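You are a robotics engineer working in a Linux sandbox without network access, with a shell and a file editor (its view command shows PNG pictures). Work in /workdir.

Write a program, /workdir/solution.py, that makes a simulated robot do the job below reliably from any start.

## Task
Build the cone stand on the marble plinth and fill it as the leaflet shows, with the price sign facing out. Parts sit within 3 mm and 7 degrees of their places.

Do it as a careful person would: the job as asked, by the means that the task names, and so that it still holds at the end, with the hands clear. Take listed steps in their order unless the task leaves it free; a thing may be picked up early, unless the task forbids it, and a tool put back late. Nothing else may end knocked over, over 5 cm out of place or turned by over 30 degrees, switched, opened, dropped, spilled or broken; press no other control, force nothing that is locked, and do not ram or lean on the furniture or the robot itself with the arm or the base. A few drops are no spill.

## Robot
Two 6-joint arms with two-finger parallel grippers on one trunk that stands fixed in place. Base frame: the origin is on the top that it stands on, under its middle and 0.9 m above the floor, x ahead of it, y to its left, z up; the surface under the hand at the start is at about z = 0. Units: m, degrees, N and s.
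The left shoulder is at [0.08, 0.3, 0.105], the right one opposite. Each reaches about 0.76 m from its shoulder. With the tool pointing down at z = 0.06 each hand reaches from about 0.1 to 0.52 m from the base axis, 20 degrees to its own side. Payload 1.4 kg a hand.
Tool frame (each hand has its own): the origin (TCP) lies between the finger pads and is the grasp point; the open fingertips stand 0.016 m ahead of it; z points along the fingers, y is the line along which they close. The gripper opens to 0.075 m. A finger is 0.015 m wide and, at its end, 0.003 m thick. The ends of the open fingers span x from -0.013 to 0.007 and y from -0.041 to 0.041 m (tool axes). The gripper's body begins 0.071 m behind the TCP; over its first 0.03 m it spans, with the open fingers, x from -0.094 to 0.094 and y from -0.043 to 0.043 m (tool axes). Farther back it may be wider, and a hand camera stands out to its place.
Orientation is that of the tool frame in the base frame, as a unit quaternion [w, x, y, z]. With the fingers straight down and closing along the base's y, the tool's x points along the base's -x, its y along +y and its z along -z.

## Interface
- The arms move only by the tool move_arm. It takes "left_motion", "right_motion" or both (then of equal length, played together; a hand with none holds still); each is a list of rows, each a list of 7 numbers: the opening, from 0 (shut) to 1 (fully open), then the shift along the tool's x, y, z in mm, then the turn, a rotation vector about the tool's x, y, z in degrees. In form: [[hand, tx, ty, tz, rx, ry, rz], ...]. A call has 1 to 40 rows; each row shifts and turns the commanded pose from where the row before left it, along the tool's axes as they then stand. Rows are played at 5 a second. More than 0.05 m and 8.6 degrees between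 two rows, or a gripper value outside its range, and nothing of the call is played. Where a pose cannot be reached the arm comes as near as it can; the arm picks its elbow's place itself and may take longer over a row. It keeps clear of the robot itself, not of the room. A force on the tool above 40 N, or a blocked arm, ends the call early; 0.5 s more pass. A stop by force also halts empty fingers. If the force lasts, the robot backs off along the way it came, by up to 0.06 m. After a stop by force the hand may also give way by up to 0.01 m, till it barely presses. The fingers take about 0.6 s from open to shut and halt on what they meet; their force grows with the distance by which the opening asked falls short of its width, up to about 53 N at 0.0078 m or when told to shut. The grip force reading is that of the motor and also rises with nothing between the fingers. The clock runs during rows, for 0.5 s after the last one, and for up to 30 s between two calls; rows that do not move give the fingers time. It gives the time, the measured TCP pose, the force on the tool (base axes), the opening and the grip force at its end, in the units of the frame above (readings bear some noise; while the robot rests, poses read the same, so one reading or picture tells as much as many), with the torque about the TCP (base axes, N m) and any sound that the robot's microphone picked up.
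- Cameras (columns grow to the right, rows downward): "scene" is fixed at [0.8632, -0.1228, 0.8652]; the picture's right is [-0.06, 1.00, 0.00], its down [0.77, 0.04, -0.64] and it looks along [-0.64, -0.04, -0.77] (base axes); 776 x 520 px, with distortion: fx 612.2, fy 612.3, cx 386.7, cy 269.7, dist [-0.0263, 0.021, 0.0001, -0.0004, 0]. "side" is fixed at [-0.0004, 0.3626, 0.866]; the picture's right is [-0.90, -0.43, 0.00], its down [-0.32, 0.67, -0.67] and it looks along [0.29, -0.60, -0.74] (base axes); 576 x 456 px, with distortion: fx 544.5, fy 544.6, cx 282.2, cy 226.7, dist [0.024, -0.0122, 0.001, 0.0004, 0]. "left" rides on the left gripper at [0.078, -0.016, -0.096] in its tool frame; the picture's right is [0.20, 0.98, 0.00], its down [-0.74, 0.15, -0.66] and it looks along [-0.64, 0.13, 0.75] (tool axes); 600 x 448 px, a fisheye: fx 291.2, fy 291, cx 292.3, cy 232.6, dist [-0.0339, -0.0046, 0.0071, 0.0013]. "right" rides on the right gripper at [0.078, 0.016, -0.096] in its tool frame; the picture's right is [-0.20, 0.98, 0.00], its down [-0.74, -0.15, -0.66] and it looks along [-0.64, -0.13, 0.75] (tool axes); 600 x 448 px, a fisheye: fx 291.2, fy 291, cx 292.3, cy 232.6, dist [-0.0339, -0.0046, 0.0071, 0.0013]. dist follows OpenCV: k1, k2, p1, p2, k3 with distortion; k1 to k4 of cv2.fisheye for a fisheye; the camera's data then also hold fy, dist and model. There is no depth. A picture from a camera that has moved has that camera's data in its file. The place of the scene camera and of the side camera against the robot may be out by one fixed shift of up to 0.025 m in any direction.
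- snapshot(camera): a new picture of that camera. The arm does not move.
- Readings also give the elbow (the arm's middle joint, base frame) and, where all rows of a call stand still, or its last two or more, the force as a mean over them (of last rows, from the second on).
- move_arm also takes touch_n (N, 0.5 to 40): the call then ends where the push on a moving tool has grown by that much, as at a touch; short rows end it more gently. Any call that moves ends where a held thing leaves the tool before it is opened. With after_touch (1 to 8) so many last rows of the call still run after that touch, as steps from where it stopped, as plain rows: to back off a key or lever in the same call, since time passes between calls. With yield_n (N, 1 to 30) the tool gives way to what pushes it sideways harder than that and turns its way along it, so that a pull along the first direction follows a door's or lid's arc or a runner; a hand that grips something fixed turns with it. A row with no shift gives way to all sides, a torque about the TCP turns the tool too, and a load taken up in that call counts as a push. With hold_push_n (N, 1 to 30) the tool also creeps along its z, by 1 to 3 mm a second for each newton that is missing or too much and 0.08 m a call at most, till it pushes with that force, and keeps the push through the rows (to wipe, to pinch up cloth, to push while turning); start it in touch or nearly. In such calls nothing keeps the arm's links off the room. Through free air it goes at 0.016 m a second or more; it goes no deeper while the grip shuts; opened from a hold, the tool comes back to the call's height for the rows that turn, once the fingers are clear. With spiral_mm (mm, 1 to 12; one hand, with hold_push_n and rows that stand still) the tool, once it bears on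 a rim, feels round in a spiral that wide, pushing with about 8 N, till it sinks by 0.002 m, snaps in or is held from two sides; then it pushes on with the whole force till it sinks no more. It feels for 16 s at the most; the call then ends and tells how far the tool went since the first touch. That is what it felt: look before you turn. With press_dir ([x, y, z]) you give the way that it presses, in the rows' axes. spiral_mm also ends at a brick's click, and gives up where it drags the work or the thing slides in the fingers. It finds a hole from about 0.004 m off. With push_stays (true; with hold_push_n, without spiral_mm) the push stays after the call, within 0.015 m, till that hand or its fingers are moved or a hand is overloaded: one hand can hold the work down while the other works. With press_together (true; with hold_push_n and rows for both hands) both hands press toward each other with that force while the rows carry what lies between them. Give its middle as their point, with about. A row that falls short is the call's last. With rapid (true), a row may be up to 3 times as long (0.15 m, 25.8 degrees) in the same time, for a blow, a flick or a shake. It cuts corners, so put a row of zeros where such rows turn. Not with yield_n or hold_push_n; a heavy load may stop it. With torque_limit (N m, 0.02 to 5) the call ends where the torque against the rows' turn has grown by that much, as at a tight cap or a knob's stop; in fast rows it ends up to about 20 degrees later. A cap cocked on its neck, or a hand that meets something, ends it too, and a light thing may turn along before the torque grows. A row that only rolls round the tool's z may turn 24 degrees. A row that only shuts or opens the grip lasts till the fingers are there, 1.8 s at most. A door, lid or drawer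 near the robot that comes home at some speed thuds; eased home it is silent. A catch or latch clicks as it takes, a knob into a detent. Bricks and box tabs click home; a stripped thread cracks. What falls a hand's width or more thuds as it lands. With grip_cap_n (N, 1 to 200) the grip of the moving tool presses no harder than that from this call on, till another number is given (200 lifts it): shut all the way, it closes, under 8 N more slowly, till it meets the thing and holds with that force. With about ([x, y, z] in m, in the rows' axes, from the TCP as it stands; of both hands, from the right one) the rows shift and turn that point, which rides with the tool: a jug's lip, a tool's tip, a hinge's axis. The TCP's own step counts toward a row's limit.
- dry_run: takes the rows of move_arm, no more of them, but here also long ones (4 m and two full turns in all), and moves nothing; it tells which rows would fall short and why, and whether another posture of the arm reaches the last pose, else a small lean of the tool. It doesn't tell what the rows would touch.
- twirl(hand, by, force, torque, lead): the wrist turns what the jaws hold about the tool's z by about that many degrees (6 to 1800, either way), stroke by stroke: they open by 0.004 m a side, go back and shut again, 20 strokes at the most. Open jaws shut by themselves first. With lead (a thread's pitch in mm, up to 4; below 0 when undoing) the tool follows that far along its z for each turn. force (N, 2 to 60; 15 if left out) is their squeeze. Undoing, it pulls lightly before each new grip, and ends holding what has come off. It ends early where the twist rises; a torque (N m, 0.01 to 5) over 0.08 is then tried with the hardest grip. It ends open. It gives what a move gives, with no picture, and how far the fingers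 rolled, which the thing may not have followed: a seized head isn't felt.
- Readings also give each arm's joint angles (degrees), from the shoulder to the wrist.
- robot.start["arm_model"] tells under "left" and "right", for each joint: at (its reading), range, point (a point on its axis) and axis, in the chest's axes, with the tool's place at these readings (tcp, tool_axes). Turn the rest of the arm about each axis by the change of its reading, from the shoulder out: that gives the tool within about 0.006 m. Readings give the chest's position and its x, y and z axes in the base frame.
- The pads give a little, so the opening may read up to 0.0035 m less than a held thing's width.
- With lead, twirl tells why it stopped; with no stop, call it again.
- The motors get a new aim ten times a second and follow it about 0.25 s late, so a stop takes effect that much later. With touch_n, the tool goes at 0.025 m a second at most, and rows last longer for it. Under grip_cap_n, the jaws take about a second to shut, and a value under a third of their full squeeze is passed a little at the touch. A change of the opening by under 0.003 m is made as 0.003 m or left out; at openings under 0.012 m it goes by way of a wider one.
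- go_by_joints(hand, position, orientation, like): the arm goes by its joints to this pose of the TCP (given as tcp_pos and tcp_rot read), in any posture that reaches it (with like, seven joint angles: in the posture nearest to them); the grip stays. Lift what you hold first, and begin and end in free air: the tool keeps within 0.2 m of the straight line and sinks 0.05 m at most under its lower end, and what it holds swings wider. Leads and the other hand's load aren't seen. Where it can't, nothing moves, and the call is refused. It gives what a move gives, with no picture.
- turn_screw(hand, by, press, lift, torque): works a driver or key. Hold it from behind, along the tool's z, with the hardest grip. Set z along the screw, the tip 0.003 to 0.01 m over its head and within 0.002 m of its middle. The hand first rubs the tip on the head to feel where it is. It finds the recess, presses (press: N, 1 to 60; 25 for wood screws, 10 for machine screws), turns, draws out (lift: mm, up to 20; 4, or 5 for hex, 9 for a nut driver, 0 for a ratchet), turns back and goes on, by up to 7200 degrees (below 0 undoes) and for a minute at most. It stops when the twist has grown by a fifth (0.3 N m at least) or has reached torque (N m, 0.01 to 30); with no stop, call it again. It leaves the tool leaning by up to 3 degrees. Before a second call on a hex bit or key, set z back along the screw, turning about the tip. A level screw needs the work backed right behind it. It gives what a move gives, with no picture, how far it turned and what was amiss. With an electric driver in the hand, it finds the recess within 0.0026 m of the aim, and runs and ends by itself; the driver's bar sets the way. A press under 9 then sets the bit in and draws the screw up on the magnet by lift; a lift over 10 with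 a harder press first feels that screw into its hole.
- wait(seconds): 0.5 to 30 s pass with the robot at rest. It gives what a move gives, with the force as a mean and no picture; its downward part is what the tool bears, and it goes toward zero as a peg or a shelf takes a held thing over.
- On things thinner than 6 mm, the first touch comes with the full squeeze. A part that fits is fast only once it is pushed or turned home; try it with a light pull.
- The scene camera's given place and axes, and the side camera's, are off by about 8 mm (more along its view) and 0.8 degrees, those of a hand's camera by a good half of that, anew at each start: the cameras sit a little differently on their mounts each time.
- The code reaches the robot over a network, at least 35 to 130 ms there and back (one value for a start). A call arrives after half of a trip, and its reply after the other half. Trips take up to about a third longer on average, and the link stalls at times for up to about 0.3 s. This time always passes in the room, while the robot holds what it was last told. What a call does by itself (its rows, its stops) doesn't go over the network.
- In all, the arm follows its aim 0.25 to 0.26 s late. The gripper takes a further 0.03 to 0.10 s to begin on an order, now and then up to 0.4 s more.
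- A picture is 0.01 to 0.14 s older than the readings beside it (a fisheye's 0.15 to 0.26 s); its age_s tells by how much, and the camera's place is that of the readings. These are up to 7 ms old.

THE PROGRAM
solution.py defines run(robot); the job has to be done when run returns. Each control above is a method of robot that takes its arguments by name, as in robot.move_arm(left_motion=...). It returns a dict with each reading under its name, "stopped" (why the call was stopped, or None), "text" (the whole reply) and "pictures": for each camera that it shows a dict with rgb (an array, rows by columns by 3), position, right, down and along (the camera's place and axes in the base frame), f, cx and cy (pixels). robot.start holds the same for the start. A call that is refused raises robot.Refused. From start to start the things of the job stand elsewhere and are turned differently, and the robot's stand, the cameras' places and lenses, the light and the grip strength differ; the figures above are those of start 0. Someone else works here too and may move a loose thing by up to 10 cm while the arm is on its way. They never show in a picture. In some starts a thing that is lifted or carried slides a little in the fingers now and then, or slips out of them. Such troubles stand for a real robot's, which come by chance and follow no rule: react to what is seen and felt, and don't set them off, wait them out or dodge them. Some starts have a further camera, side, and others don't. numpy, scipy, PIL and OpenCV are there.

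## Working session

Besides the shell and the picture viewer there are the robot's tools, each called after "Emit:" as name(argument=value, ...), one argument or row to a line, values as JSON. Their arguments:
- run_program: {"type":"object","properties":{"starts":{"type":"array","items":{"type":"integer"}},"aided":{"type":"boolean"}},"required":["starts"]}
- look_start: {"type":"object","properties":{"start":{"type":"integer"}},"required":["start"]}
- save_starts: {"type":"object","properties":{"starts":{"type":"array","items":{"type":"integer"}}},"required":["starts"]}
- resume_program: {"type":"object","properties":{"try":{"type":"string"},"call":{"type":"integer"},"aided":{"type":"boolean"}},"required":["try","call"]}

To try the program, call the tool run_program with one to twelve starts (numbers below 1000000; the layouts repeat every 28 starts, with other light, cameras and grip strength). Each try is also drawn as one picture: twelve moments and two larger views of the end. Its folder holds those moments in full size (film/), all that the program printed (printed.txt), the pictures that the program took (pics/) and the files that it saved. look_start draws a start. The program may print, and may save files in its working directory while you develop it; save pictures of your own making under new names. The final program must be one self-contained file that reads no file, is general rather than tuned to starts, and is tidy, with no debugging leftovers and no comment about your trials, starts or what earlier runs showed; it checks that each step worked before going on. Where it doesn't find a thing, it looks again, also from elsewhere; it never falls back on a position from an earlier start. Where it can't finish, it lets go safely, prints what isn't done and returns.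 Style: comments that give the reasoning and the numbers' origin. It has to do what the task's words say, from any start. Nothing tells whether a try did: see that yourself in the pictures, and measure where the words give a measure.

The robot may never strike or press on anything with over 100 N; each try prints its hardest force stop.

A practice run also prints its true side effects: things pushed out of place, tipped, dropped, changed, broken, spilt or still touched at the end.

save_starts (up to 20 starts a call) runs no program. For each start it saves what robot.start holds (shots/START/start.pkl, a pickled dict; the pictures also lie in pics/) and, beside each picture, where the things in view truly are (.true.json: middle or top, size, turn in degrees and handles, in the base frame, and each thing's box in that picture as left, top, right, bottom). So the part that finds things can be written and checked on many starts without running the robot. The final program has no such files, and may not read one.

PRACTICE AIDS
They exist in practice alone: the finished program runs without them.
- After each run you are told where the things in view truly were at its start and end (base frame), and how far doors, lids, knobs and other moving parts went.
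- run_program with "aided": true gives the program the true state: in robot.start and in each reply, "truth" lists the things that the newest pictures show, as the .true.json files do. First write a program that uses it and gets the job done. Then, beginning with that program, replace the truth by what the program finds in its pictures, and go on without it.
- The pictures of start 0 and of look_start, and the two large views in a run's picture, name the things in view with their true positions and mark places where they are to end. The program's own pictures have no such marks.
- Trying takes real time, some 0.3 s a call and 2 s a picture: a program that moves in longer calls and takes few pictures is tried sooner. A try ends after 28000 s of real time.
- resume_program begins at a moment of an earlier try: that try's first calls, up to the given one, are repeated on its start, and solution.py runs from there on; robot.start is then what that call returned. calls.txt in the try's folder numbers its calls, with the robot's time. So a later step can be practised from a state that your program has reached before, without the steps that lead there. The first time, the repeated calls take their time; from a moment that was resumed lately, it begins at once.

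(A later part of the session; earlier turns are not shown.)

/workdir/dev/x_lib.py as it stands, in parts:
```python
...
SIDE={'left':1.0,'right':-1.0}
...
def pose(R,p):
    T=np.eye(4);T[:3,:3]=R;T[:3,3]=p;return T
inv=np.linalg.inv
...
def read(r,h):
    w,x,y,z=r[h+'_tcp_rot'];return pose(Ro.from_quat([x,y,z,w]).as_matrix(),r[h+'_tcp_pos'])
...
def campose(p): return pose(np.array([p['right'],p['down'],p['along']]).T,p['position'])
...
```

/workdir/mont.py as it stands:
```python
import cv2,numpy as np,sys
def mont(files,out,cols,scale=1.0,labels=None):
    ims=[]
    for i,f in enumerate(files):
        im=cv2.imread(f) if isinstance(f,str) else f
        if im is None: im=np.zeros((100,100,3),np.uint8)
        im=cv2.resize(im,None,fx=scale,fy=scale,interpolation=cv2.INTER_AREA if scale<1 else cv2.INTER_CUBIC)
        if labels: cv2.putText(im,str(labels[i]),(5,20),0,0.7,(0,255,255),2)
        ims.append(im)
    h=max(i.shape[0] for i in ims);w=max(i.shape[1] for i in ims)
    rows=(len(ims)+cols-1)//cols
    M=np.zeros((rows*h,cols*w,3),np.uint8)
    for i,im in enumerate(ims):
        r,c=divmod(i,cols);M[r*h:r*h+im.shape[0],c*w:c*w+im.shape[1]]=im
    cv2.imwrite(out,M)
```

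Emit:
resume_program(
  try="006_start18",
  call=87,
  aided=true,
)

```text
start 18: the program ran to its end; ended at 227 s after 37 calls; force stops 0; side effects: cone upright is still touched; picture: runs/007_start18/film.png
truly, at the start (base frame, m): marble plinth middle [0.183, -0.022, 0.011], turned -87.0 degrees; pink upright middle [0.22, -0.536, 0.054], turned 5.0 degrees; pink upright middle [0.309, -0.528, 0.054], turned 5.0 degrees; white holed shelf middle [0.288, -0.409, 0.028], turned 5.0 degrees; price sign middle [0.399, -0.519, 0.036], turned -85.0 degrees; red snack cone middle [0.423, 0.286, 0.027], turned -38.0 degrees; yellow snack cone middle [0.502, 0.269, 0.027], turned 102.0 degrees; green snack cone middle [0.517, 0.112, 0.027], turned -69.0 degrees; water bottle cap middle [0.382, 0.312, 0.007], turned -90.0 degrees; wooden cone board middle [0.438, 0.159, 0.03], turned -92.0 degrees; wooden parts board middle [0.293, -0.459, 0.012], turned -85.0 degrees; water bottle middle [0.678, 0.204, 0.106], turned -98.0 degrees
truly, at the end (base frame, m): marble plinth middle [0.183, -0.022, 0.011], turned -87.0 degrees; pink upright middle [0.22, -0.536, 0.054], turned 5.0 degrees; pink upright middle [0.201, -0.137, 0.08], turned 1.0 degrees; white holed shelf middle [0.288, -0.409, 0.028], turned 5.0 degrees; price sign middle [0.399, -0.519, 0.036], turned -85.0 degrees; red snack cone middle [0.423, 0.286, 0.027], turned -38.0 degrees; yellow snack cone middle [0.502, 0.269, 0.027], turned 102.0 degrees; green snack cone middle [0.517, 0.112, 0.027], turned -69.0 degrees; water bottle cap middle [0.382, 0.312, 0.007], turned -90.0 degrees; wooden cone board middle [0.438, 0.159, 0.03], turned -92.0 degrees; leaflet middle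 [0.507, -0.213, 0.133], turned -85.0 degrees; water bottle middle [0.678, 0.204, 0.106], turned -98.0 degrees; wooden parts board middle [0.293, -0.459, 0.012], turned -85.0 degrees
rr [1.7 0.9 4. ] [-0.  -0.3 -0.2] F [-0.3, 0.1, 0.1] [-0.01, -0.01, -0.03] gap 0.0052 55.1
 right t 195.8 p [ 0.2007 -0.1318  0.1062] err [-0.9 -0.5 -1. ] [-0.1  0.  -0.1] F [0.1, 0.6, 1.0] [0.0, -0.01, -0.04] gap 0.0052 55.0
 right t 196.8 p [ 0.2006 -0.1319  0.1062] err [-1.  -0.6 -1. ] [-0.3  0.2 -0.1] F [-0.9, -0.2, -0.2] [0.01, -0.03, 0.0] gap 0.0052 55.3
  == above along,lat,z [-1.2 -0.7 16.1] [-0.2  0.2  1.9] [-0.9, -0.2, -0.2]
STOP stopped in row 5 (right hand): it sank and bears again, or is held from two sides; the commanded pose is now the measured one
   TEXT ['the right tool went since the first touch: [0.0001, -0.0003, -0.0106]', 'stopped in row 5 (right hand): it sank and bears again, or is held from two sides; the commanded pose is now the measured one']
 right t 201.4 p [ 0.2011 -0.1312  0.0898] err [  0.5   0.7 -16.4] [ 0.5 -0.5 -0.2] F [1.0, 0.2, 0.3] [0.0, -0.01, -0.03] gap 0.0052 54.9
  == spiral 8.1 along,lat,z [-0.3 -0.  -0.4] [ 0.2 -0.3  1.7] [1.0, 0.2, 0.3]
[{'name': 'pink upright', 'centre': [0.203, -0.136, 0.052], 'size': [0.056, 0.006, 0.088], 'yaw': 4.0, 'tilt': 1, 'foot_top_z': [0.009, 0.096]}]
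 right t 203.9 p [ 0.2007 -0.1306  0.1161] err [-0.4  0.6 -3.7] [-0.1  0.2  0.2] F [-0.6, -0.7, -0.9] [-0.01, 0.0, 0.06] gap 0.0052 55.1
  == out along,lat,z [-0.9  0.9 25.9] [ 0.1 -0.1  1.9] [-0.6, -0.7, -0.9]
TRIAL 0 -2 -1
 right t 204.9 p [ 0.1999 -0.131   0.1103] err [0.1 0.5 3. ] [-0.  -0.1  0.2] F [0.8, 1.0, 0.5] [0.0, 0.01, 0.04] gap 0.0052 54.5
 right t 205.9 p [ 0.1992 -0.1316  0.1067] err [-0.6 -0.1 -0.6] [-0.  -0.1  0. ] F [0.4, 0.6, 0.0] [-0.01, -0.02, -0.02] gap 0.0052 54.4
 right t 206.9 p [ 0.1994 -0.1318  0.1067] err [-0.4 -0.3 -0.6] [-0.  -0.1 -0.1] F [0.3, 0.2, 0.6] [0.01, 0.03, 0.02] gap 0.0052 55.9
  == above along,lat,z [-2.4 -0.3 16.4] [-0.  -0.1 -1.1] [0.3, 0.2, 0.6]
   TEXT ['the right tool went since the first touch: [-0.0003, -0.0013, -0.0004]']
 right t 224.8 p [ 0.1992 -0.1327  0.1018] err [-0.2 -0.9 -4.9] [ 1.7  0.5 -0.7] F [0.1, -1.9, 10.3] [-0.02, 0.12, 0.11] gap 0.0052 55.7
  == spiral 33.0 along,lat,z [-3.1 -0.1 11.4] [ 1.7  0.4 -1.8] [0.1, -1.9, 10.3]
[{'name': 'pink upright', 'centre': [0.199, -0.136, 0.065], 'size': [0.056, 0.006, 0.088], 'yaw': 1.0, 'tilt': 3, 'foot_top_z': [0.021, 0.11]}]
 right t 227.3 p [ 0.2    -0.1332  0.1169] err [  0.8  -0.5 -14.9] [-1.3 -0.3  0.3] F [-0.2, -1.2, -0.7] [0.0, 0.01, -0.02] gap 0.0052 55.0
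  == out along,lat,z [-2.2 -1.3 26.6] [ 0.4  0.1 -1.4] [-0.2, -1.2, -0.7]
```

```bash
cd /workdir && cut -c1-260 runs/007_start18/printed.txt; cat runs/007_start18/calls.txt | tail -40 | cut -c1-200
```

```text
 left t 134.8 p [0.4306 0.3644 0.2347] err [ 1.3 -0.7 -2.1] [-0.3  0.2 -0.8] F [0.4, -0.4, -0.3] [-0.03, -0.05, -0.03] gap 0.0749 0.1
 right t 136.0 p [ 0.202  -0.1308  0.1357] err [0.1 1.  0.5] [-0.1  0.2  0.1] F [2.0, 1.1, 2.0] [0.0, 0.02, 0.03] gap 0.0052 55.1
TRIAL 0 0 0
 right t 137.2 p [ 0.2009 -0.1306  0.108 ] err [-0.9  0.8  0.8] [ 0.3 -0.5  0.1] F [1.6, 0.1, 0.1] [0.01, -0.01, -0.02] gap 0.0052 55.4
 right t 138.2 p [ 0.2008 -0.1323  0.1063] err [-1.  -0.9 -0.9] [-0.1  0.  -0.2] F [0.5, 0.6, 0.0] [-0.01, 0.0, 0.0] gap 0.0052 55.0
 right t 139.2 p [ 0.2016 -0.1315  0.1068] err [-0.2 -0.1 -0.4] [-0.1  0.  -0. ] F [-1.3, -0.9, -1.8] [0.0, -0.02, -0.01] gap 0.0052 54.9
  == above along,lat,z [-0.2 -0.2 16.6] [-0.1  0.  -0. ] [-1.3, -0.9, -1.8]
   TEXT ['the right tool went since the first touch: [0.0003, -0.0006, -0.0001]']
 right t 157.9 p [ 0.2031 -0.1318  0.0889] err [  1.5  -0.3 -17.9] [ 0.8 -0.3  0.2] F [0.9, 0.3, 10.5] [-0.16, -0.24, 0.0] gap 0.0052 54.8
  == spiral 34.3 along,lat,z [ 1.4 -0.4 -1.4] [ 0.6 -0.2  0.2] [0.9, 0.3, 10.5]
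[{'name': 'pink upright', 'centre': [0.204, -0.136, 0.052], 'size': [0.056, 0.006, 0.088], 'yaw': 3.0, 'tilt': 1, 'foot_top_z': [0.008, 0.096]}]
 right t 160.5 p [ 0.2037 -0.1319  0.1049] err [  0.6  -0.1 -14. ] [-0.3  0.2  0.1] F [-0.7, 0.3, -0.2] [0.04, 0.01, -0.01] gap 0.0052 54.4
  == out along,lat,z [ 1.8 -0.5 14.7] [0.3 0.  0.3] [-0.7, 0.3, -0.2]
TRIAL 1.5 0 0
 right t 161.5 p [ 0.2031 -0.1333  0.106 ] err [ 1.2 -0.4 -1.2] [-0.4  0.   0.2] F [0.8, -0.6, -1.1] [-0.01, 0.01, 0.02] gap 0.0052 54.6
 right t 162.5 p [ 0.2023 -0.1327  0.108 ] err [0.4 0.2 0.8] [-0.  -0.1 -0.2] F [0.6, 0.3, -0.1] [0.0, 0.01, 0.02] gap 0.0052 54.9
 right t 163.5 p [ 0.2022 -0.1328  0.108 ] err [0.3 0.1 0.8] [-0.  -0.1 -0. ] F [0.3, -0.5, -0.4] [0.0, 0.03, 0.0] gap 0.0052 55.5
  == above along,lat,z [ 0.3 -1.5 17.8] [-0.  -0.1 -0. ] [0.3, -0.5, -0.4]
   TEXT ['the right tool went since the first touch: [0.0003, -0.0008, -0.0001]']
 right t 182.3 p [ 0.2026 -0.1327  0.0888] err [  0.4   0.1 -19.2] [ 1.4 -0.3  0.3] F [0.1, -0.3, 10.1] [-0.06, -0.21, 0.05] gap 0.0052 55.3
  == spiral 36.1 along,lat,z [ 0.9 -0.8 -1.5] [ 1.3 -0.4  0.3] [0.1, -0.3, 10.1]
[{'name': 'pink upright', 'centre': [0.203, -0.136, 0.052], 'size': [0.056, 0.006, 0.088], 'yaw': 3.0, 'tilt': 2, 'foot_top_z': [0.008, 0.096]}]
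 right t 184.9 p [ 0.2036 -0.1343  0.1046] err [  1.   -1.6 -14.2] [-1.   0.4 -0.1] F [0.7, 2.9, 0.4] [-0.01, -0.02, 0.01] gap 0.0052 54.6
  == out along,lat,z [ 1.5 -2.8 14.4] [0.3 0.  0.2] [0.7, 2.9, 0.4]
TRIAL -1.5 1.5 0
 right t 185.9 p [ 0.2033 -0.1308  0.1068] err [ 0.1 -1.  -0.4] [-0.1 -0.2  0.3] F [-0.7, -0.8, -0.2] [0.03, -0.04, 0.02] gap 0.0052 54.7
 right t 186.9 p [ 0.203  -0.1302  0.1073] err [-0.2 -0.4  0.1] [ 0.1 -0.1 -0. ] F [-0.6, -0.9, -0.4] [0.0, 0.0, 0.06] gap 0.0052 55.5
 right t 187.9 p [ 0.2031 -0.1294  0.1076] err [-0.1  0.4  0.4] [-0.3  0.  -0. ] F [-0.5, -1.3, -0.6] [0.02, -0.01, -0.01] gap 0.0052 54.7
  == above along,lat,z [ 1.4  1.7 17.4] [-0.3  0.  -0. ] [-0.5, -1.3, -0.6]
STOP stopped in row 5 (right hand): it sank and bears again, or is held from two sides; the commanded pose is now the measured one
   TEXT ['the right tool went since the first touch: [-0.0014, -0.0015, -0.0123]', 'stopped in row 5 (right hand): it sank and bears again, or is held from two sides; the commanded pose is now the measured one']
 right t 191.2 p [ 0.2015 -0.1307  0.0896] err [ -1.6  -1.3 -18. ] [-0.1 -0.1 -0. ] F [0.6, -0.3, -0.6] [-0.01, 0.05, 0.0] gap 0.0052 55.6
  == spiral 7.4 along,lat,z [-0.1  0.2 -0.5] [-0.4 -0.1 -0. ] [0.6, -0.3, -0.6]
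[{'name': 'pink upright', 'centre': [0.203, -0.136, 0.053], 'size': [0.056, 0.006, 0.088], 'yaw': 3.0, 'tilt': 1, 'foot_top_z': [0.009, 0.097]}]
 right t 193.8 p [ 0.2013 -0.1307  0.1157] err [-0.2  0.  -3.9] [-0.1  0.1  0. ] F [-0.6, 0.0, -1.7] [0.01, -0.04, 0.0] gap 0.0052 54.7
  == out along,lat,z [-0.5  0.5 25.5] [-0.5  0.  -0. ] [-0.6, 0.0, -1.7]
TRIAL 0 0 2
 right t 194.8 p [ 0.2033 -0.1304  0.1112] err [1.7 0.9 4. ] [-0.  -0.3 -0.2] F [-0.3, 0.1, 0.1] [-0.01, -0.01, -0.03] gap 0.0052 55.1
 right t 195.8 p [ 0.2007 -0.1318  0.1062] err [-0.9 -0.5 -1. ] [-0.1  0.  -0.1] F [0.1, 0.6, 1.0] [0.0, -0.01, -0.04] gap 0.0052 55.0
 right t 196.8 p [ 0.2006 -0.1319  0.1062] err [-1.  -0.6 -1. ] [-0.3  0.2 -0.1] F [-0.9, -0.2, -0.2] [0.01, -0.03, 0.0] gap 0.0052 55.3
  == above along,lat,z [-1.2 -0.7 16.1] [-0.2  0.2  1.9] [-0.9, -0.2, -0.2]
STOP stopped in row 5 (right hand): it sank and bears again, or is held from two sides; the commanded pose is now the measured one
   TEXT ['the right tool went since the first touch: [0.0001, -0.0003, -0.0106]', 'stopped in row 5 (right hand): it sank and bears again, or is held from two sides; the commanded pose is now the measured one']
 right t 201.4 p [ 0.2011 -0.1312  0.0898] err [  0.5   0.7 -16.4] [ 0.5 -0.5 -0.2] F [1.0, 0.2, 0.3] [0.0, -0.01, -0.03] gap 0.0052 54.9
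  == spiral 8.1 along,lat,z [-0.3 -0.  -0.4] [ 0.2 -0.3  1.7] [1.0, 0.2, 0.3]
[{'name': 'pink upright', 'centre': [0.203, -0.136, 0.052], 'size': [0.056, 0.006, 0.088], 'yaw': 4.0, 'tilt': 1, 'foot_top_z': [0.009, 0.096]}]
 right t 203.9 p [ 0.2007 -0.1306  0.1161] err [-0.4  0.6 -3.7] [-0.1  0.2  0.2] F [-0.6, -0.7, -0.9] [-0.01, 0.0, 0.06] gap 0.0052 55.1
  == out along,lat,z [-0.9  0.9 25.9] [ 0.1 -0.1  1.9] [-0.6, -0.7, -0.9]
TRIAL 0 -2 -1
 right t 204.9 p [ 0.1999 -0.131   0.1103] err [0.1 0.5 3. ] [-0.  -0.1  0.2] F [0.8, 1.0, 0.5] [0.0, 0.01, 0.04] gap 0.0052 54.5
 right t 205.9 p [ 0.1992 -0.1316  0.1067] err [-0.6 -0.1 -0.6] [-0.  -0.1  0. ] F [0.4, 0.6, 0.0] [-0.01, -0.02, -0.02] gap 0.0052 54.4
 right t 206.9 p [ 0.1994 -0.1318  0.1067] err [-0.4 -0.3 -0.6] [-0.  -0.1 -0.1] F [0.3, 0.2, 0.6] [0.01, 0.03, 0.02] gap 0.0052 55.9
  == above along,lat,z [-2.4 -0.3 16.4] [-0.  -0.1 -1.1] [0.3, 0.2, 0.6]
   TEXT ['the right tool went since the first touch: [-0.0003, -0.0013, -0.0004]']
 right t 224.8 p [ 0.1992 -0.1327  0.1018] err [-0.2 -0.9 -4.9] [ 1.7  0.5 -0.7] F [0.1, -1.9, 10.3] [-0.02, 0.12, 0.11] gap 0.0052 55.7
  == spiral 33.0 along,lat,z [-3.1 -0.1 11.4] [ 1.7  0.4 -1.8] [0.1, -1.9, 10.3]
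[{'name': 'pink upright', 'centre': [0.199, -0.136, 0.065], 'size': [0.056, 0.006, 0.088], 'yaw': 1.0, 'tilt': 3, 'foot_top_z': [0.021, 0.11]}]
 right t 227.3 p [ 0.2    -0.1332  0.1169] err [  0.8  -0.5 -14.9] [-1.3 -0.3  0.3] F [-0.2, -1.2, -0.7] [0.0, 0.01, -0.02] gap 0.0052 55.0
  == out along,lat,z [-2.2 -1.3 26.6] [ 0.4  0.1 -1.4] [-0.2, -1.2, -0.7]
85 128.3 s snapshot
86 130.2 s move_arm
87 130.3 s snapshot
88 134.8 s move_arm
89 136.0 s move_arm
90 137.2 s move_arm
91 138.2 s move_arm
92 139.2 s move_arm
93 139.3 s snapshot
94 157.9 s move_arm
95 158.0 s snapshot
96 160.5 s move_arm
97 161.5 s move_arm
98 162.5 s move_arm
99 163.5 s move_arm
100 163.6 s snapshot
101 182.3 s move_arm
102 182.4 s snapshot
103 184.9 s move_arm
104 185.9 s move_arm
105 186.9 s move_arm
106 187.9 s move_arm
107 188.0 s snapshot
108 191.2 s move_arm
109 191.4 s snapshot
110 193.8 s move_arm
111 194.8 s move_arm
112 195.8 s move_arm
113 196.8 s move_arm
114 196.9 s snapshot
115 201.4 s move_arm
116 201.5 s snapshot
117 203.9 s move_arm
118 204.9 s move_arm
119 205.9 s move_arm
120 206.9 s move_arm
121 207.0 s snapshot
122 224.8 s move_arm
123 224.9 s snapshot
124 227.3 s move_arm
```

View /workdir/runs/007_start18/film.png

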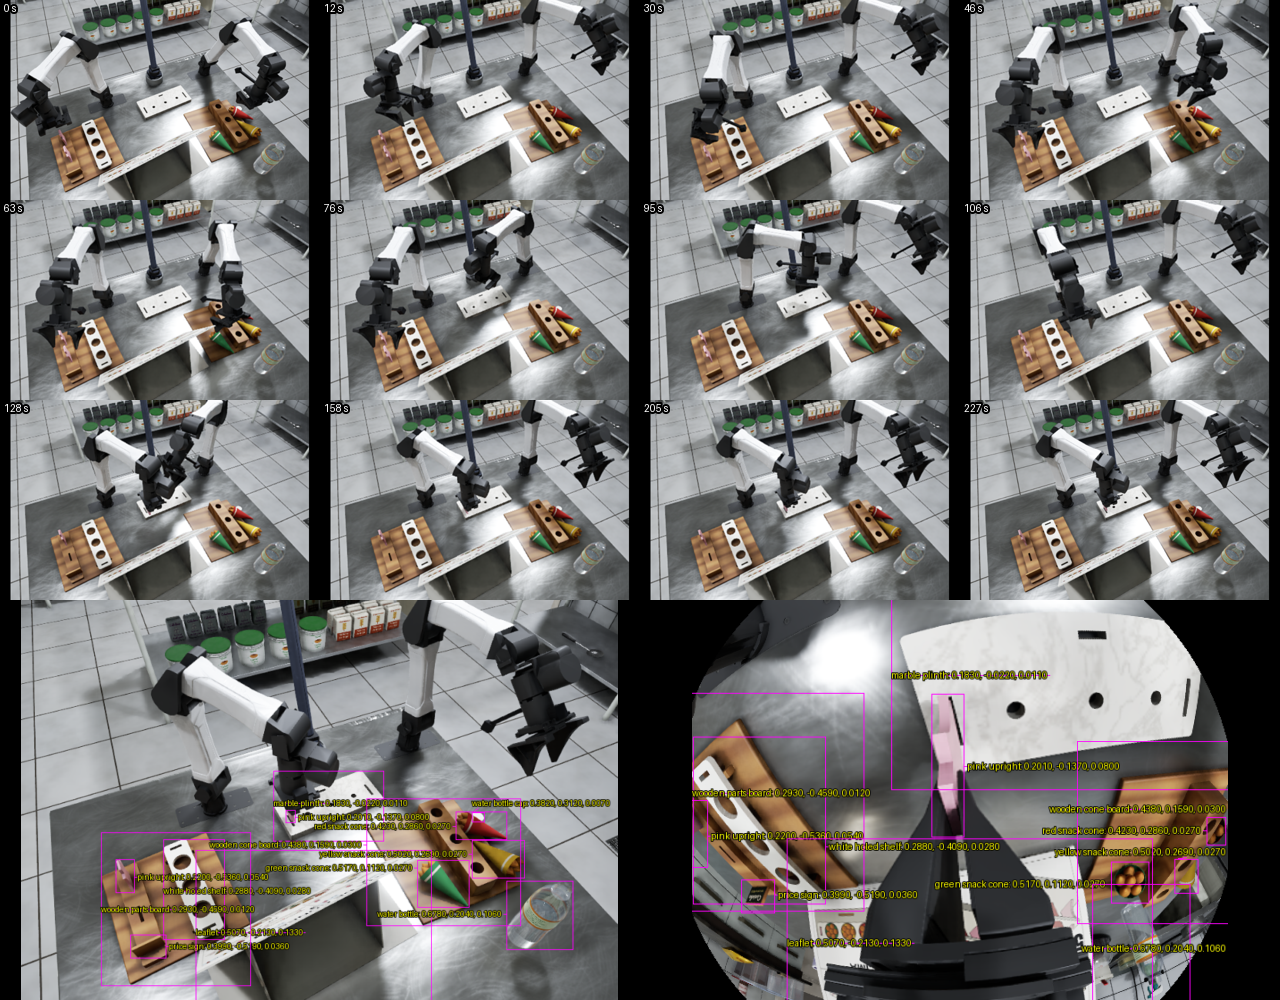

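```bash
cd /workdir && python -c "
import pickle,numpy as np
np.set_printoptions(precision=7,suppress=True)
L=pickle.load(open('runs/007_start18/log.pkl','rb'))
e=L[0]
print({k:v for k,v in e['pic'].items() if k!='rgb'})
print({k:v for k,v in e['r'].items() if k not in('truth',)})
d=pickle.load(open('shots/18/start.pkl','rb'))
print(d['arm_model']); print(d.keys())
print(e['snap']['truth'])
"; cat a5.py a4.py | head -80
```

```text
{'position': array([ 0.1261, -0.1156,  0.2054]), 'right': array([0.2468, 0.9684, 0.0349]), 'down': array([ 0.7436, -0.2124,  0.634 ]), 'along': array([ 0.6214, -0.1306, -0.7725]), 'f': 291.2, 'cx': 292.3, 'cy': 232.6, 'fy': 291.0, 'dist': array([-0.0339, -0.0046,  0.0071,  0.0013]), 'model': 'fisheye', 'age_s': 0.225}
{'stopped': None, 'text': "clock: 139.2\nleft_tcp_pos: [0.4305, 0.3645, 0.2347]\nleft_tcp_rot: [0.419, -0.074, 0.904, 0.032]\nleft_force: [-0.1, 0.1, 0.6]\nleft_ft_torque: [0.02, 0.02, 0.01]\nleft_finger_gap: 0.0749\nleft_grip_force: 0.1\nleft_joint angles: [-10.2, -9.6, 0.0, 100.0, 39.9, 89.2, -0.4]\nleft_elbow: [0.0359, 0.2961, 0.365]\nright_tcp_pos: [0.2016, -0.1315, 0.1068]\nright_tcp_rot: [-0.01, 0.022, 1.0, 0.02]\nright_force: [-1.3, -0.9, -1.8]\nright_ft_torque: [0.0, -0.02, -0.01]\nright_finger_gap: 0.0052\nright_grip_force: 54.9\nright_joint angles: [40.2, -5.4, 0.0, 114.2, 70.6, 87.5, 42.8]\nright_elbow: [0.056, -0.3031, 0.3681]\nright joints allow a turn about the tool's z of: [70.0, -170.0]\nchest position: [0.0001, 0.0001, 0.105]\nchest axes: [[1.0, 0.0, 0.0], [0.0, 1.0, 0.0], [0.0, 0.0, 1.0]]", 'clock': 139.2, 'left_tcp_pos': [0.4305, 0.3645, 0.2347], 'left_tcp_rot': [0.419, -0.074, 0.904, 0.032], 'left_force': [-0.1, 0.1, 0.6], 'left_ft_torque': [0.02, 0.02, 0.01], 'left_finger_gap': 0.0749, 'left_grip_force': 0.1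, 'left_joint angles': [-10.2, -9.6, 0.0, 100.0, 39.9, 89.2, -0.4], 'left_elbow': [0.0359, 0.2961, 0.365], 'right_tcp_pos': [0.2016, -0.1315, 0.1068], 'right_tcp_rot': [-0.01, 0.022, 1.0, 0.02], 'right_force': [-1.3, -0.9, -1.8], 'right_ft_torque': [0.0, -0.02, -0.01], 'right_finger_gap': 0.0052, 'right_grip_force': 54.9, 'right_joint angles': [40.2, -5.4, 0.0, 114.2, 70.6, 87.5, 42.8], 'right_elbow': [0.056, -0.3031, 0.3681], "right joints allow a turn about the tool's z of": [70.0, -170.0], 'chest position': [0.0001, 0.0001, 0.105], 'chest axes': [[1.0, 0.0, 0.0], [0.0, 1.0, 0.0], [0.0, 0.0, 1.0]]}
{'left': {'at': [0.4, 25.17, 0.0, 75.69, 79.88, 89.87, 0.38], 'range': [[-148.0, 173.0], [-88.0, 118.0], [0.0, 0.0], [2.0, 175.0], [-88.0, 88.0], [2.0, 178.0], [-118.0, 118.0]], 'point': [[0.06, 0.3, -0.0409], [0.08, 0.2998, 0.0], [0.08, 0.2998, 0.0], [0.1923, 0.2991, 0.239], [0.4442, 0.2973, 0.2517], [0.4827, 0.2971, 0.1772], [0.4428, 0.2972, 0.1424]], 'axis': [[0.0, 0.0, -1.0], [0.007, 1.0, 0.0], [0.0, 0.0, 0.0], [0.007, 1.0, 0.0], [0.007, 1.0, 0.0], [0.9999, -0.007, -0.0131], [0.0131, 0.0023, 0.9999]], 'slides': [False, False, False, False, False, False, False], 'tcp': [0.3971, 0.297, 0.012], 'tool_axes': [[-0.9999, 0.0003, 0.0131], [0.0003, 1.0, -0.0023], [-0.0131, -0.0023, -0.9999]]}, 'right': {'at': [-57.26, 1.81, 0.0, 103.46, 74.45, 90.58, -57.19], 'range': [[-148.0, 173.0], [-88.0, 118.0], [0.0, 0.0], [2.0, 175.0], [-88.0, 88.0], [2.0, 178.0], [-118.0, 118.0]], 'point': [[0.06, -0.3, -0.0409], [0.0708, -0.3168, 0.0], [0.0708, -0.3168, 0.0], [0.0753, -0.3238, 0.2639], [0.2117, -0.5359, 0.2573], [0.2333, -0.5695, 0.1835], [0.2117, -0.5366, 0.148]], 'axis': [[0.0, 0.0, 1.0], [0.8411, 0.5408, 0.0], [0.0, 0.0, 0.0], [0.8411, 0.5408, 0.0], [0.8411, 0.5408, 0.0], [-0.5408,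 0.8411, -0.005], [-0.0058, -0.0096, -0.9999]], 'slides': [False, False, False, False, False, False, False], 'tcp': [0.1669, -0.5378, 0.0172], 'tool_axes': [[-1.0, 0.0012, 0.0058], [0.0012, 1.0, -0.0096], [-0.0058, -0.0096, -0.9999]]}}
dict_keys(['stopped', 'text', 'clock', 'left_tcp_pos', 'left_tcp_rot', 'left_force', 'left_ft_torque', 'left_finger_gap', 'left_grip_force', 'left_joint angles', 'left_elbow', 'right_tcp_pos', 'right_tcp_rot', 'right_force', 'right_ft_torque', 'right_finger_gap', 'right_grip_force', 'right_joint angles', 'right_elbow', 'chest position', 'chest axes', 'pictures', 'arm_model'])
[{'name': 'marble plinth', 'centre': [0.183, -0.022, 0.011], 'size': [0.27, 0.116, 0.022], 'yaw': -87.0, 'tilt': 0, 'foot_top_z': [0.0, 0.022]}, {'name': 'pink upright', 'centre': [0.22, -0.536, 0.054], 'size': [0.056, 0.006, 0.088], 'yaw': 5.0, 'tilt': 0, 'foot_top_z': [0.011, 0.098]}, {'name': 'pink upright', 'centre': [0.202, -0.135, 0.07], 'size': [0.056, 0.006, 0.088], 'yaw': 3.0, 'tilt': 1, 'foot_top_z': [0.025, 0.114]}, {'name': 'white holed shelf', 'centre': [0.288, -0.409, 0.028], 'size': [0.26, 0.058, 0.008], 'yaw': 5.0, 'tilt': 0, 'foot_top_z': [0.024, 0.032]}, {'name': 'price sign', 'centre': [0.399, -0.519, 0.036], 'size': [0.058, 0.006, 0.052], 'yaw': -85.0, 'tilt': 0, 'foot_top_z': [0.011, 0.062]}, {'name': 'red snack cone', 'centre': [0.423, 0.286, 0.027], 'size': [0.056, 0.056, 0.133], 'yaw': -38.0, 'tilt': 78, 'foot_top_z': [-0.021, 0.074]}, {'name': 'yellow snack cone', 'centre': [0.502, 0.269, 0.027], 'size': [0.056, 0.056, 0.133], 'yaw': 102.0, 'tilt': 78, 'foot_top_z': [-0.015, 0.069]}, {'name': 'green snack cone', 'centre': [0.517, 0.112, 0.027], 'size': [0.056, 0.056, 0.133], 'yaw': -69.0, 'tilt': 78, 'foot_top_z': [-0.015, 0.069]}, {'name': 'water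 bottle cap', 'centre': [0.382, 0.312, 0.007], 'size': [0.032, 0.032, 0.014], 'yaw': -90.0, 'tilt': 0, 'foot_top_z': [0.0, 0.014]}, {'name': 'wooden cone board', 'centre': [0.438, 0.159, 0.03], 'size': [0.26, 0.28, 0.06], 'yaw': -92.0, 'tilt': 0, 'foot_top_z': [0.0, 0.06]}, {'name': 'leaflet', 'centre': [0.507, -0.213, 0.133], 'size': [0.42, 0.193, 0.265], 'yaw': -85.0, 'tilt': 0, 'foot_top_z': [0.0, 0.265]}, {'name': 'water bottle', 'centre': [0.678, 0.204, 0.106], 'size': [0.065, 0.063, 0.212], 'yaw': -98.0, 'tilt': 0, 'foot_top_z': [0.0, 0.212]}, {'name': 'wooden parts board', 'centre': [0.293, -0.459, 0.012], 'size': [0.26, 0.28, 0.024], 'yaw': -85.0, 'tilt': 0, 'foot_top_z': [0.0, 0.024]}]
from ana import *
L=pickle.load(open('runs/006_start18/log.pkl','rb'))
pc=lambda i:setcam(L[i]['pic'],cam_of(L[i]['cam'],L[i]['r'],L[i]['pic']))
ims=[]
for i in (18,21,22,25):
    h=L[i]['cam'];Tt=true_of(h,read(L[i]['r'],h))
    ims.append(grid(pc(i),Tt@pose(np.array([[0,1,0],[0,0,-1],[-1,0,0.]]).T,[.008,0,-.04]),200,130,4.5,10,2.2))
mont(ims,'v/m0.png',2,1)
B=pose(Rz(-85),[.293,-.459,.010]);B2=B.copy();B2[2,3]=.024;B3=B.copy();B3[2,3]=.032
Cb=pose(Rz(-92),[.438,.159,.01]);Cb2=Cb.copy();Cb2[2,3]=.06
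mont([grid(pc(1),B,320,320,1.9),grid(pc(3),B2,320,320,1.9),grid(pc(2),B3,320,320,1.9),grid(pc(12),Cb,320,320,1.9),grid(pc(12),Cb2,320,320,1.9),grid(pc(9),Cb2,320,320,1.9)],'v/m1.png',3,1)
from ana import *
L=pickle.load(open('runs/006_start18/log.pkl','rb'))
pc=lambda i:setcam(L[i]['pic'],cam_of(L[i]['cam'],L[i]['r'],L[i]['pic']))
U=pose(Rx(90),[.259,-.14+.003,.118])
Tt=true_of('right',read(L[33]['r'],'right'));print(Tt)
U2=pose(Rz(5)@Rx(90),[.22,-.536+.003,.054]);G=pose(Rz(-85)@Rx(90),[.399-.003,-.519,.036])
ims=[grid(pc(33),U,90,110,6,5),grid(pc(35),U,90,110,6,5),grid(pc(5),U2,90,110,6,5),grid(pc(8),G,90,110,6,5),grid(pc(5),G,90,110,6,5),grid(pc(26),G,90,110,6,5)]
mont(ims,'v/m0.png',3,1)
Tp=Tt@pose(np.array([[1,0,0],[0,0,-1],[0,1,0.]]).T@Rz(0),[-.03,0,-.09])
Tp=Tt@pose(np.array([[1,0,0],[0,0,-1],[0,1,0.]]).T,[-.02,0,-.11])
mont([grid(pc(i),Tp,260,300,2.4,10,2) for i in (33,34,35)],'v/m1.png',3,1)
```

```bash
cd /workdir && python -c "
import pickle,numpy as np
from mont import mont
L=pickle.load(open('runs/006_start18/log.pkl','rb'))
idx=[4,5,6,7,8,13,14,15,33]
mont([L[i]['pic']['rgb'][...,::-1].copy() for i in idx],'v/m.png',3,1.0,idx)
"
```

```text
(no output)
```

View /workdir/v/m.png

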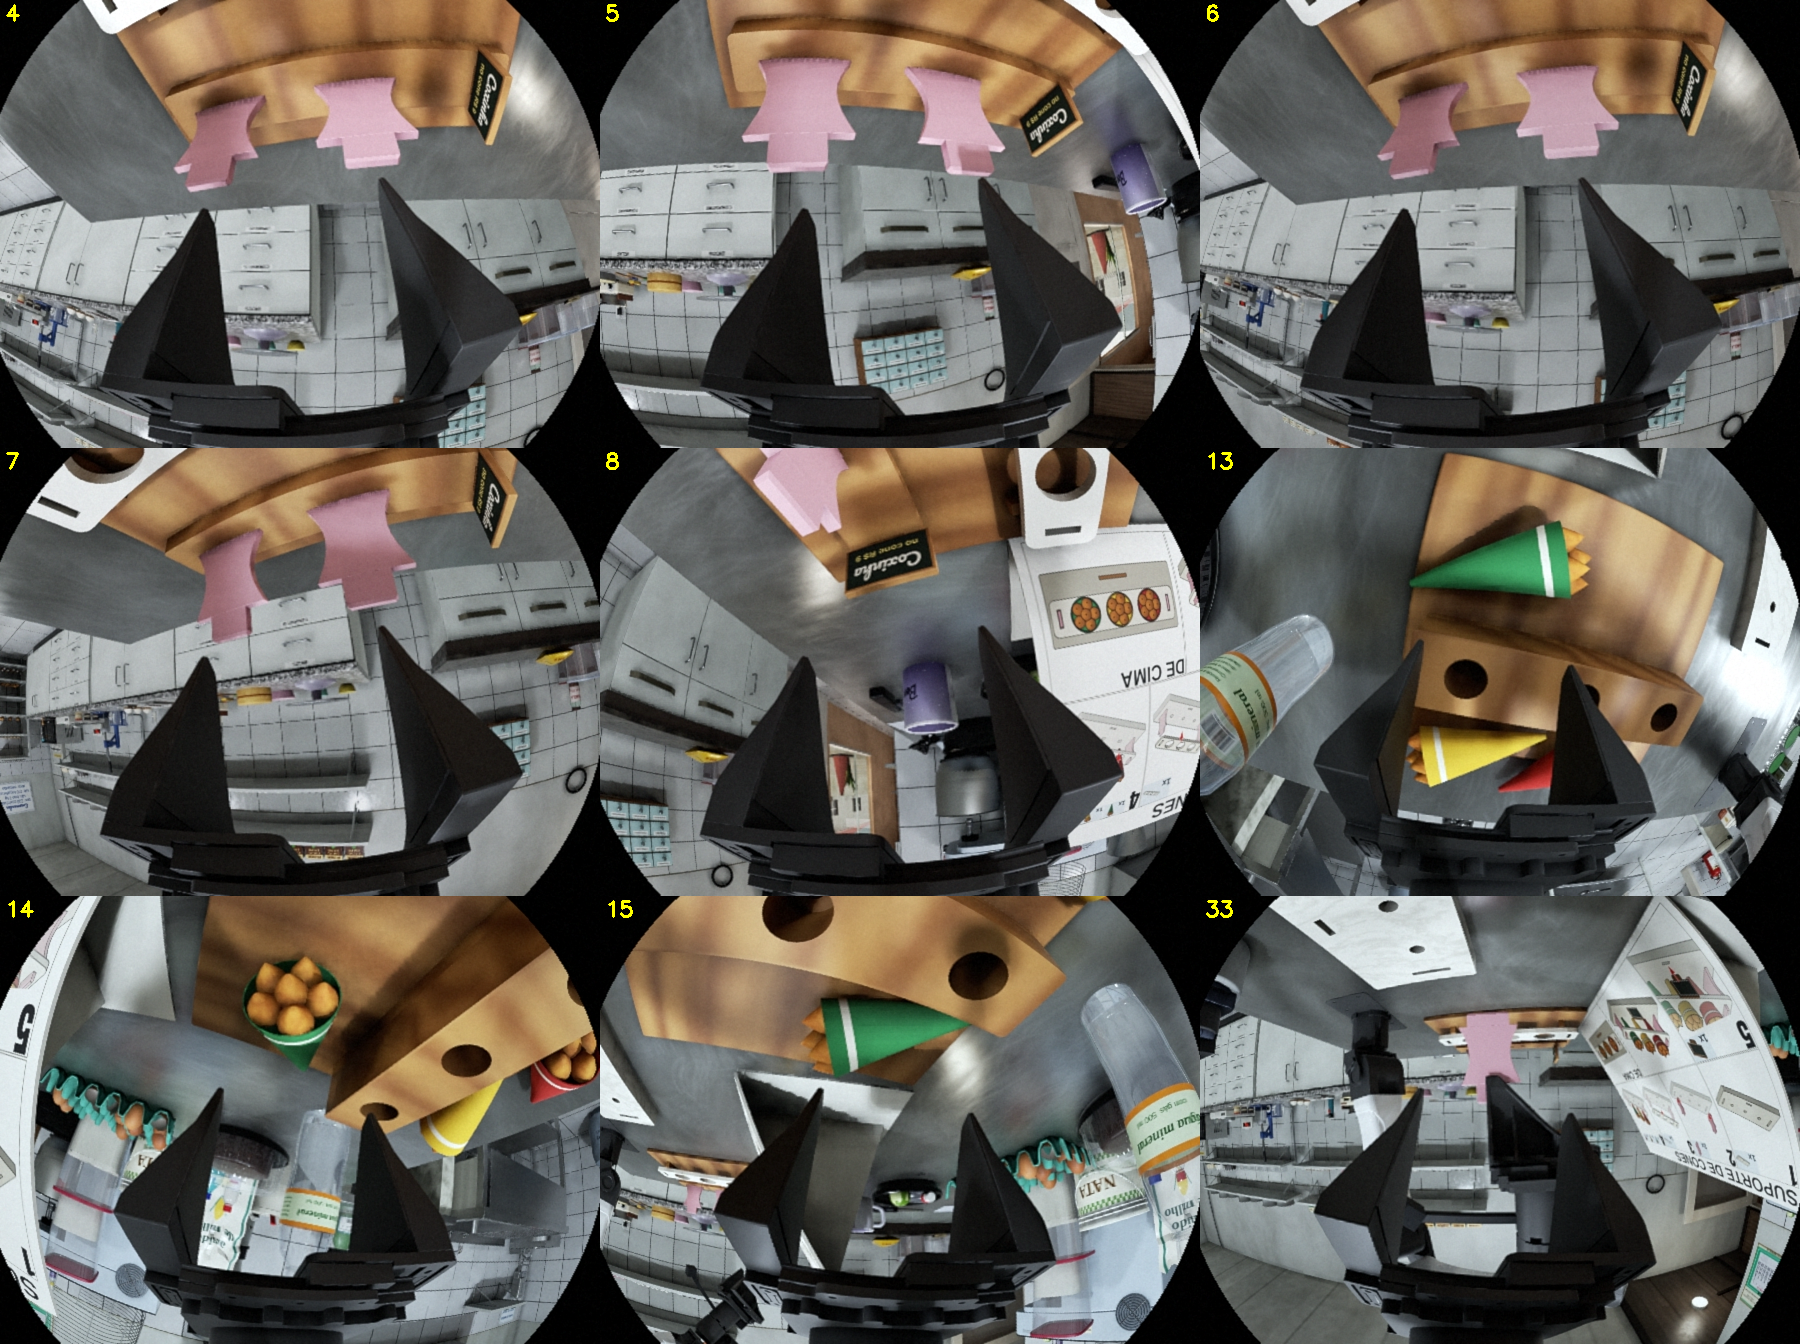

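```bash
cd /workdir && python -c "
import pickle,numpy as np
from mont import mont
np.set_printoptions(precision=4,suppress=True,linewidth=160)
import sys;sys.path.insert(0,'dev')
from x_lib import *
ims=[];lab=[]
for s in range(40):
    d=pickle.load(open(f'shots/{s}/start.pkl','rb'))
    out=[]
    for h in ('left','right'):
        p=d['pictures'][h];im=p['rgb'].astype(float);m=(im.max(2)>60)&((im.max(2)-im.min(2))<.3*im.max(2))
        g=np.median(im[m]/im[m].mean(1)[:,None],0)
        am=d['arm_model'][h];T=pose(np.array(am['tool_axes']).T,np.array(am['tcp'])+d['chest position'])
        M=inv(T)@campose(p)
        out+=[g.round(2),np.percentile(im.min(2),99).round(),(M[:3,3]*1000).round(1),M[:3,2].round(3),p['f']]
        if h=='right' and s<20 or h=='left' and s>=20: ims.append(p['rgb'][...,::-1].copy());lab.append(s)
    if s<14: print(s,*out,d['chest position'],d['arm_model']['left']['point'][0])
mont(ims,'v/m.png',8,0.4,lab)
"
```

```text
0 [0.97 1.   1.02] 254.0 [ 79.5 -15.7 -96.3] [-0.642  0.132  0.755] 291.2 [0.96 1.   1.03] 221.0 [ 78.   16.6 -96.6] [-0.642 -0.134  0.755] 291.2 [-0.0, -0.0001, 0.105] [0.06, 0.3, -0.0409]
1 [1.02 1.   0.99] 239.0 [ 78.9 -15.7 -96.1] [-0.643  0.132  0.754] 291.2 [1.02 1.01 0.97] 226.0 [ 77.7  16.3 -96.5] [-0.643 -0.134  0.754] 291.2 [-0.0001, 0.0001, 0.105] [0.06, 0.3, -0.0409]
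2 [0.98 1.   1.01] 254.0 [ 77.  -15.7 -96. ] [-0.643  0.134  0.754] 291.2 [1.   1.   0.99] 213.0 [ 78.7  16.  -96.3] [-0.643 -0.132  0.754] 291.2 [0.0001, -0.0001, 0.1051] [0.06, 0.3, -0.0409]
3 [0.98 1.01 1.01] 212.0 [ 79.8 -16.5 -96. ] [-0.643  0.133  0.754] 291.2 [1.01 1.01 0.98] 254.0 [ 77.7  16.4 -96.8] [-0.643 -0.134  0.754] 291.2 [-0.0001, 0.0002, 0.105] [0.06, 0.3, -0.0409]
4 [1.02 1.   0.99] 208.0 [ 77.9 -17.1 -96.2] [-0.643  0.134  0.754] 291.2 [1.05 1.   0.95] 241.0 [ 78.5  16.6 -96.8] [-0.643 -0.133  0.755] 291.2 [-0.0001, -0.0001, 0.1049] [0.06, 0.3, -0.0409]
5 [0.94 1.01 1.04] 254.0 [ 78.4 -17.8 -96. ] [-0.643  0.132  0.755] 291.2 [0.96 1.01 1.03] 250.0 [ 78.7  16.4 -96.5] [-0.643 -0.135  0.754] 291.2 [0.0, 0.0001, 0.105] [0.06, 0.3, -0.0409]
6 [0.99 1.   1.01] 239.0 [ 79.6 -16.3 -96. ] [-0.642  0.134  0.754] 291.2 [1. 1. 1.] 255.0 [ 78.   16.7 -96.5] [-0.643 -0.133  0.754] 291.2 [-0.0, -0.0001, 0.1051] [0.06, 0.3, -0.0409]
7 [1.02 1.   0.99] 255.0 [ 79.  -15.3 -95.8] [-0.644  0.134  0.753] 291.2 [1.03 1.01 0.96] 222.0 [ 77.9  16.3 -96.5] [-0.645 -0.132  0.753] 291.2 [-0.0001, 0.0, 0.1051] [0.06, 0.3, -0.0409]
8 [0.99 0.99 1.02] 236.0 [ 77.6 -14.7 -96.3] [-0.644  0.133  0.754] 291.2 [0.99 0.99 1.02] 214.0 [ 78.2  15.6 -96.6] [-0.644 -0.134  0.753] 291.2 [0.0001, 0.0, 0.105] [0.06, 0.3, -0.0409]
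9 [1.03 0.99 0.98] 223.0 [ 76.9 -17.  -96.1] [-0.644  0.133  0.753] 291.2 [1. 1. 1.] 255.0 [ 78.7  16.2 -96.7] [-0.644 -0.133  0.753] 291.2 [-0.0001, -0.0, 0.105] [0.06, 0.3, -0.0409]
10 [1.02 1.   0.98] 222.0 [ 78.4 -14.7 -96. ] [-0.642  0.132  0.755] 291.2 [1.01 1.   0.99] 253.0 [ 78.   16.1 -96.5] [-0.642 -0.134  0.755] 291.2 [-0.0001, 0.0, 0.105] [0.06, 0.3, -0.0409]
11 [0.97 1.   1.02] 201.0 [ 78.3 -17.8 -96.1] [-0.643  0.133  0.755] 291.2 [0.98 1.   1.01] 255.0 [ 78.6  16.4 -96.7] [-0.642 -0.133  0.755] 291.2 [0.0001, -0.0001, 0.1049] [0.06, 0.3, -0.0409]
12 [1.11 1.   0.89] 180.0 [ 78.9 -17.8 -96. ] [-0.644  0.133  0.754] 291.2 [1.03 1.01 0.96] 238.0 [ 78.6  16.3 -96.9] [-0.644 -0.134  0.753] 291.2 [0.0002, 0.0002, 0.1048] [0.06, 0.3, -0.0409]
13 [1.02 1.   0.99] 240.0 [ 77.5 -15.8 -96.1] [-0.643  0.133  0.754] 291.2 [1.02 1.01 0.97] 239.0 [ 78.4  15.7 -96.5] [-0.643 -0.134  0.754] 291.2 [0.0001, 0.0001, 0.1051] [0.06, 0.3, -0.0409]
```

View /workdir/v/m.png

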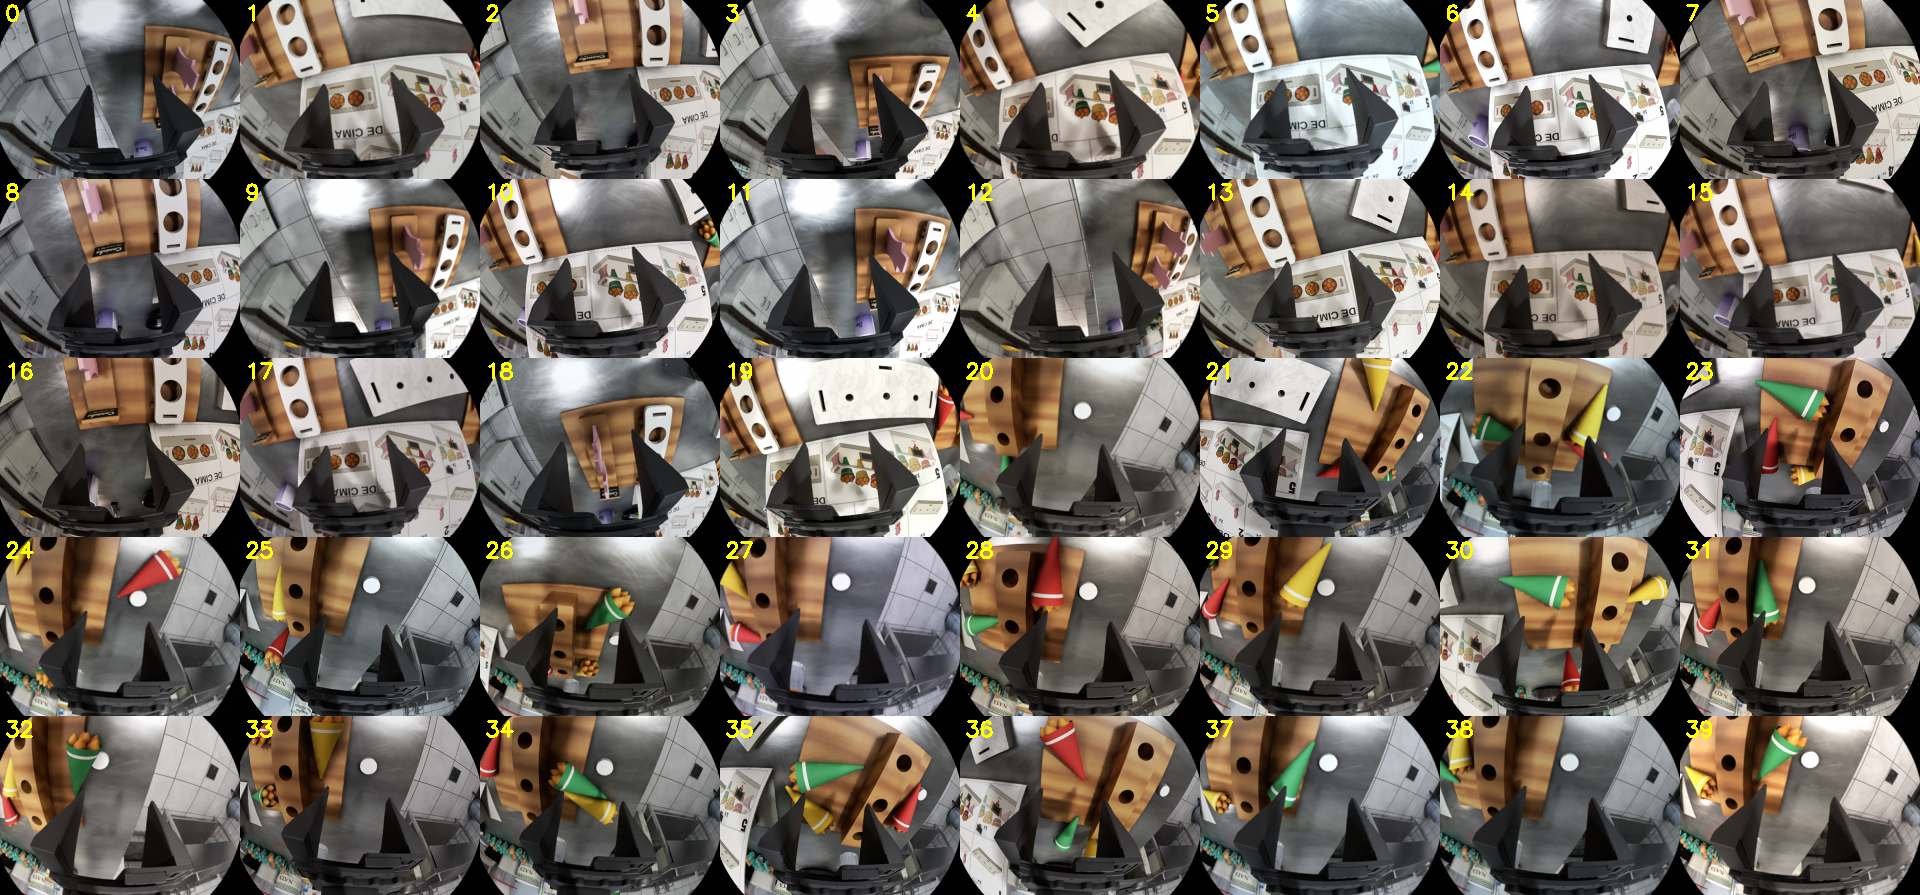

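```bash
cd /workdir && python -c "
import pickle,numpy as np
import sys;sys.path.insert(0,'dev')
from x_lib import *
for run in ('004_start0','005_start18'):
  try: L=pickle.load(open(f'runs/{run}/log.pkl','rb'))
  except Exception as e: print(e);continue
  for h in SIDE:
    M=[inv(read(e['r'],h))@campose(e['pic']) for e in L if e['cam']==h]
    if not M: continue
    P=np.array([m[:3,3]*1000 for m in M]);R=Ro.from_matrix([m[:3,:3] for m in M]);Rm=R.mean()
    print(run,h,len(M),P.mean(0),P.std(0),np.degrees((Rm.inv()*R).as_rotvec()).std(0));print(Rm.as_matrix().T.round(4).tolist())
for h in SIDE:
  M=[];M2=[]
  for s in range(40):
    d=pickle.load(open(f'shots/{s}/start.pkl','rb'));M.append(inv(read(d,h))@campose(d['pictures'][h]))
  P=np.array([m[:3,3]*1000 for m in M]);R=Ro.from_matrix([m[:3,:3] for m in M]);Rm=R.mean()
  print(h,len(M),P.mean(0),P.std(0),np.degrees((Rm.inv()*R).as_rotvec()).std(0));print(Rm.as_matrix().T.round(4).tolist())
  print(set((pickle.load(open(f'shots/{s}/start.pkl','rb'))['pictures'][h]['f'],pickle.load(open(f'shots/{s}/start.pkl','rb'))['pictures'][h]['cx']) for s in range(40)))
"
```

```text
004_start0 left 8 [ 78.3047 -16.7823 -96.6961] [0.8296 0.964  0.1954] [0.0593 0.063  0.0309]
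[[0.2039, 0.979, 0.0002], [-0.7382, 0.1539, -0.6568], [-0.643, 0.1338, 0.7541]]
004_start0 right 11 [ 78.1901  16.3255 -96.414 ] [0.2951 0.1973 0.246 ] [0.0523 0.0506 0.0528]
[[-0.2026, 0.9793, 0.0003], [-0.7383, -0.1525, -0.657], [-0.6433, -0.1333, 0.7539]]
005_start18 left 34 [ 77.3548 -16.5256 -94.3625] [0.9784 0.6403 0.3011] [0.047  0.0685 0.058 ]
[[0.2029, 0.9792, 0.0002], [-0.7385, 0.1531, -0.6566], [-0.643, 0.1331, 0.7542]]
005_start18 right 28 [ 78.354   16.4862 -96.4251] [0.3827 0.261  0.23  ] [0.071  0.0628 0.0512]
[[-0.2032, 0.9791, 0.0003], [-0.7388, -0.1531, -0.6563], [-0.6426, -0.1336, 0.7545]]
left 40 [ 78.2066 -16.2862 -95.9304] [0.9143 0.947  0.5319] [0.0649 0.0621 0.0495]
[[0.2029, 0.9792, -0.0003], [-0.7386, 0.1528, -0.6565], [-0.6428, 0.1334, 0.7543]]
{(291.2, 292.3)}
right 40 [ 78.2165  16.2832 -96.4826] [0.4222 0.3226 0.3629] [0.0772 0.0566 0.0626]
[[-0.2029, 0.9792, 0.0004], [-0.7385, -0.1528, -0.6567], [-0.643, -0.1336, 0.7541]]
{(291.2, 292.3)}
```

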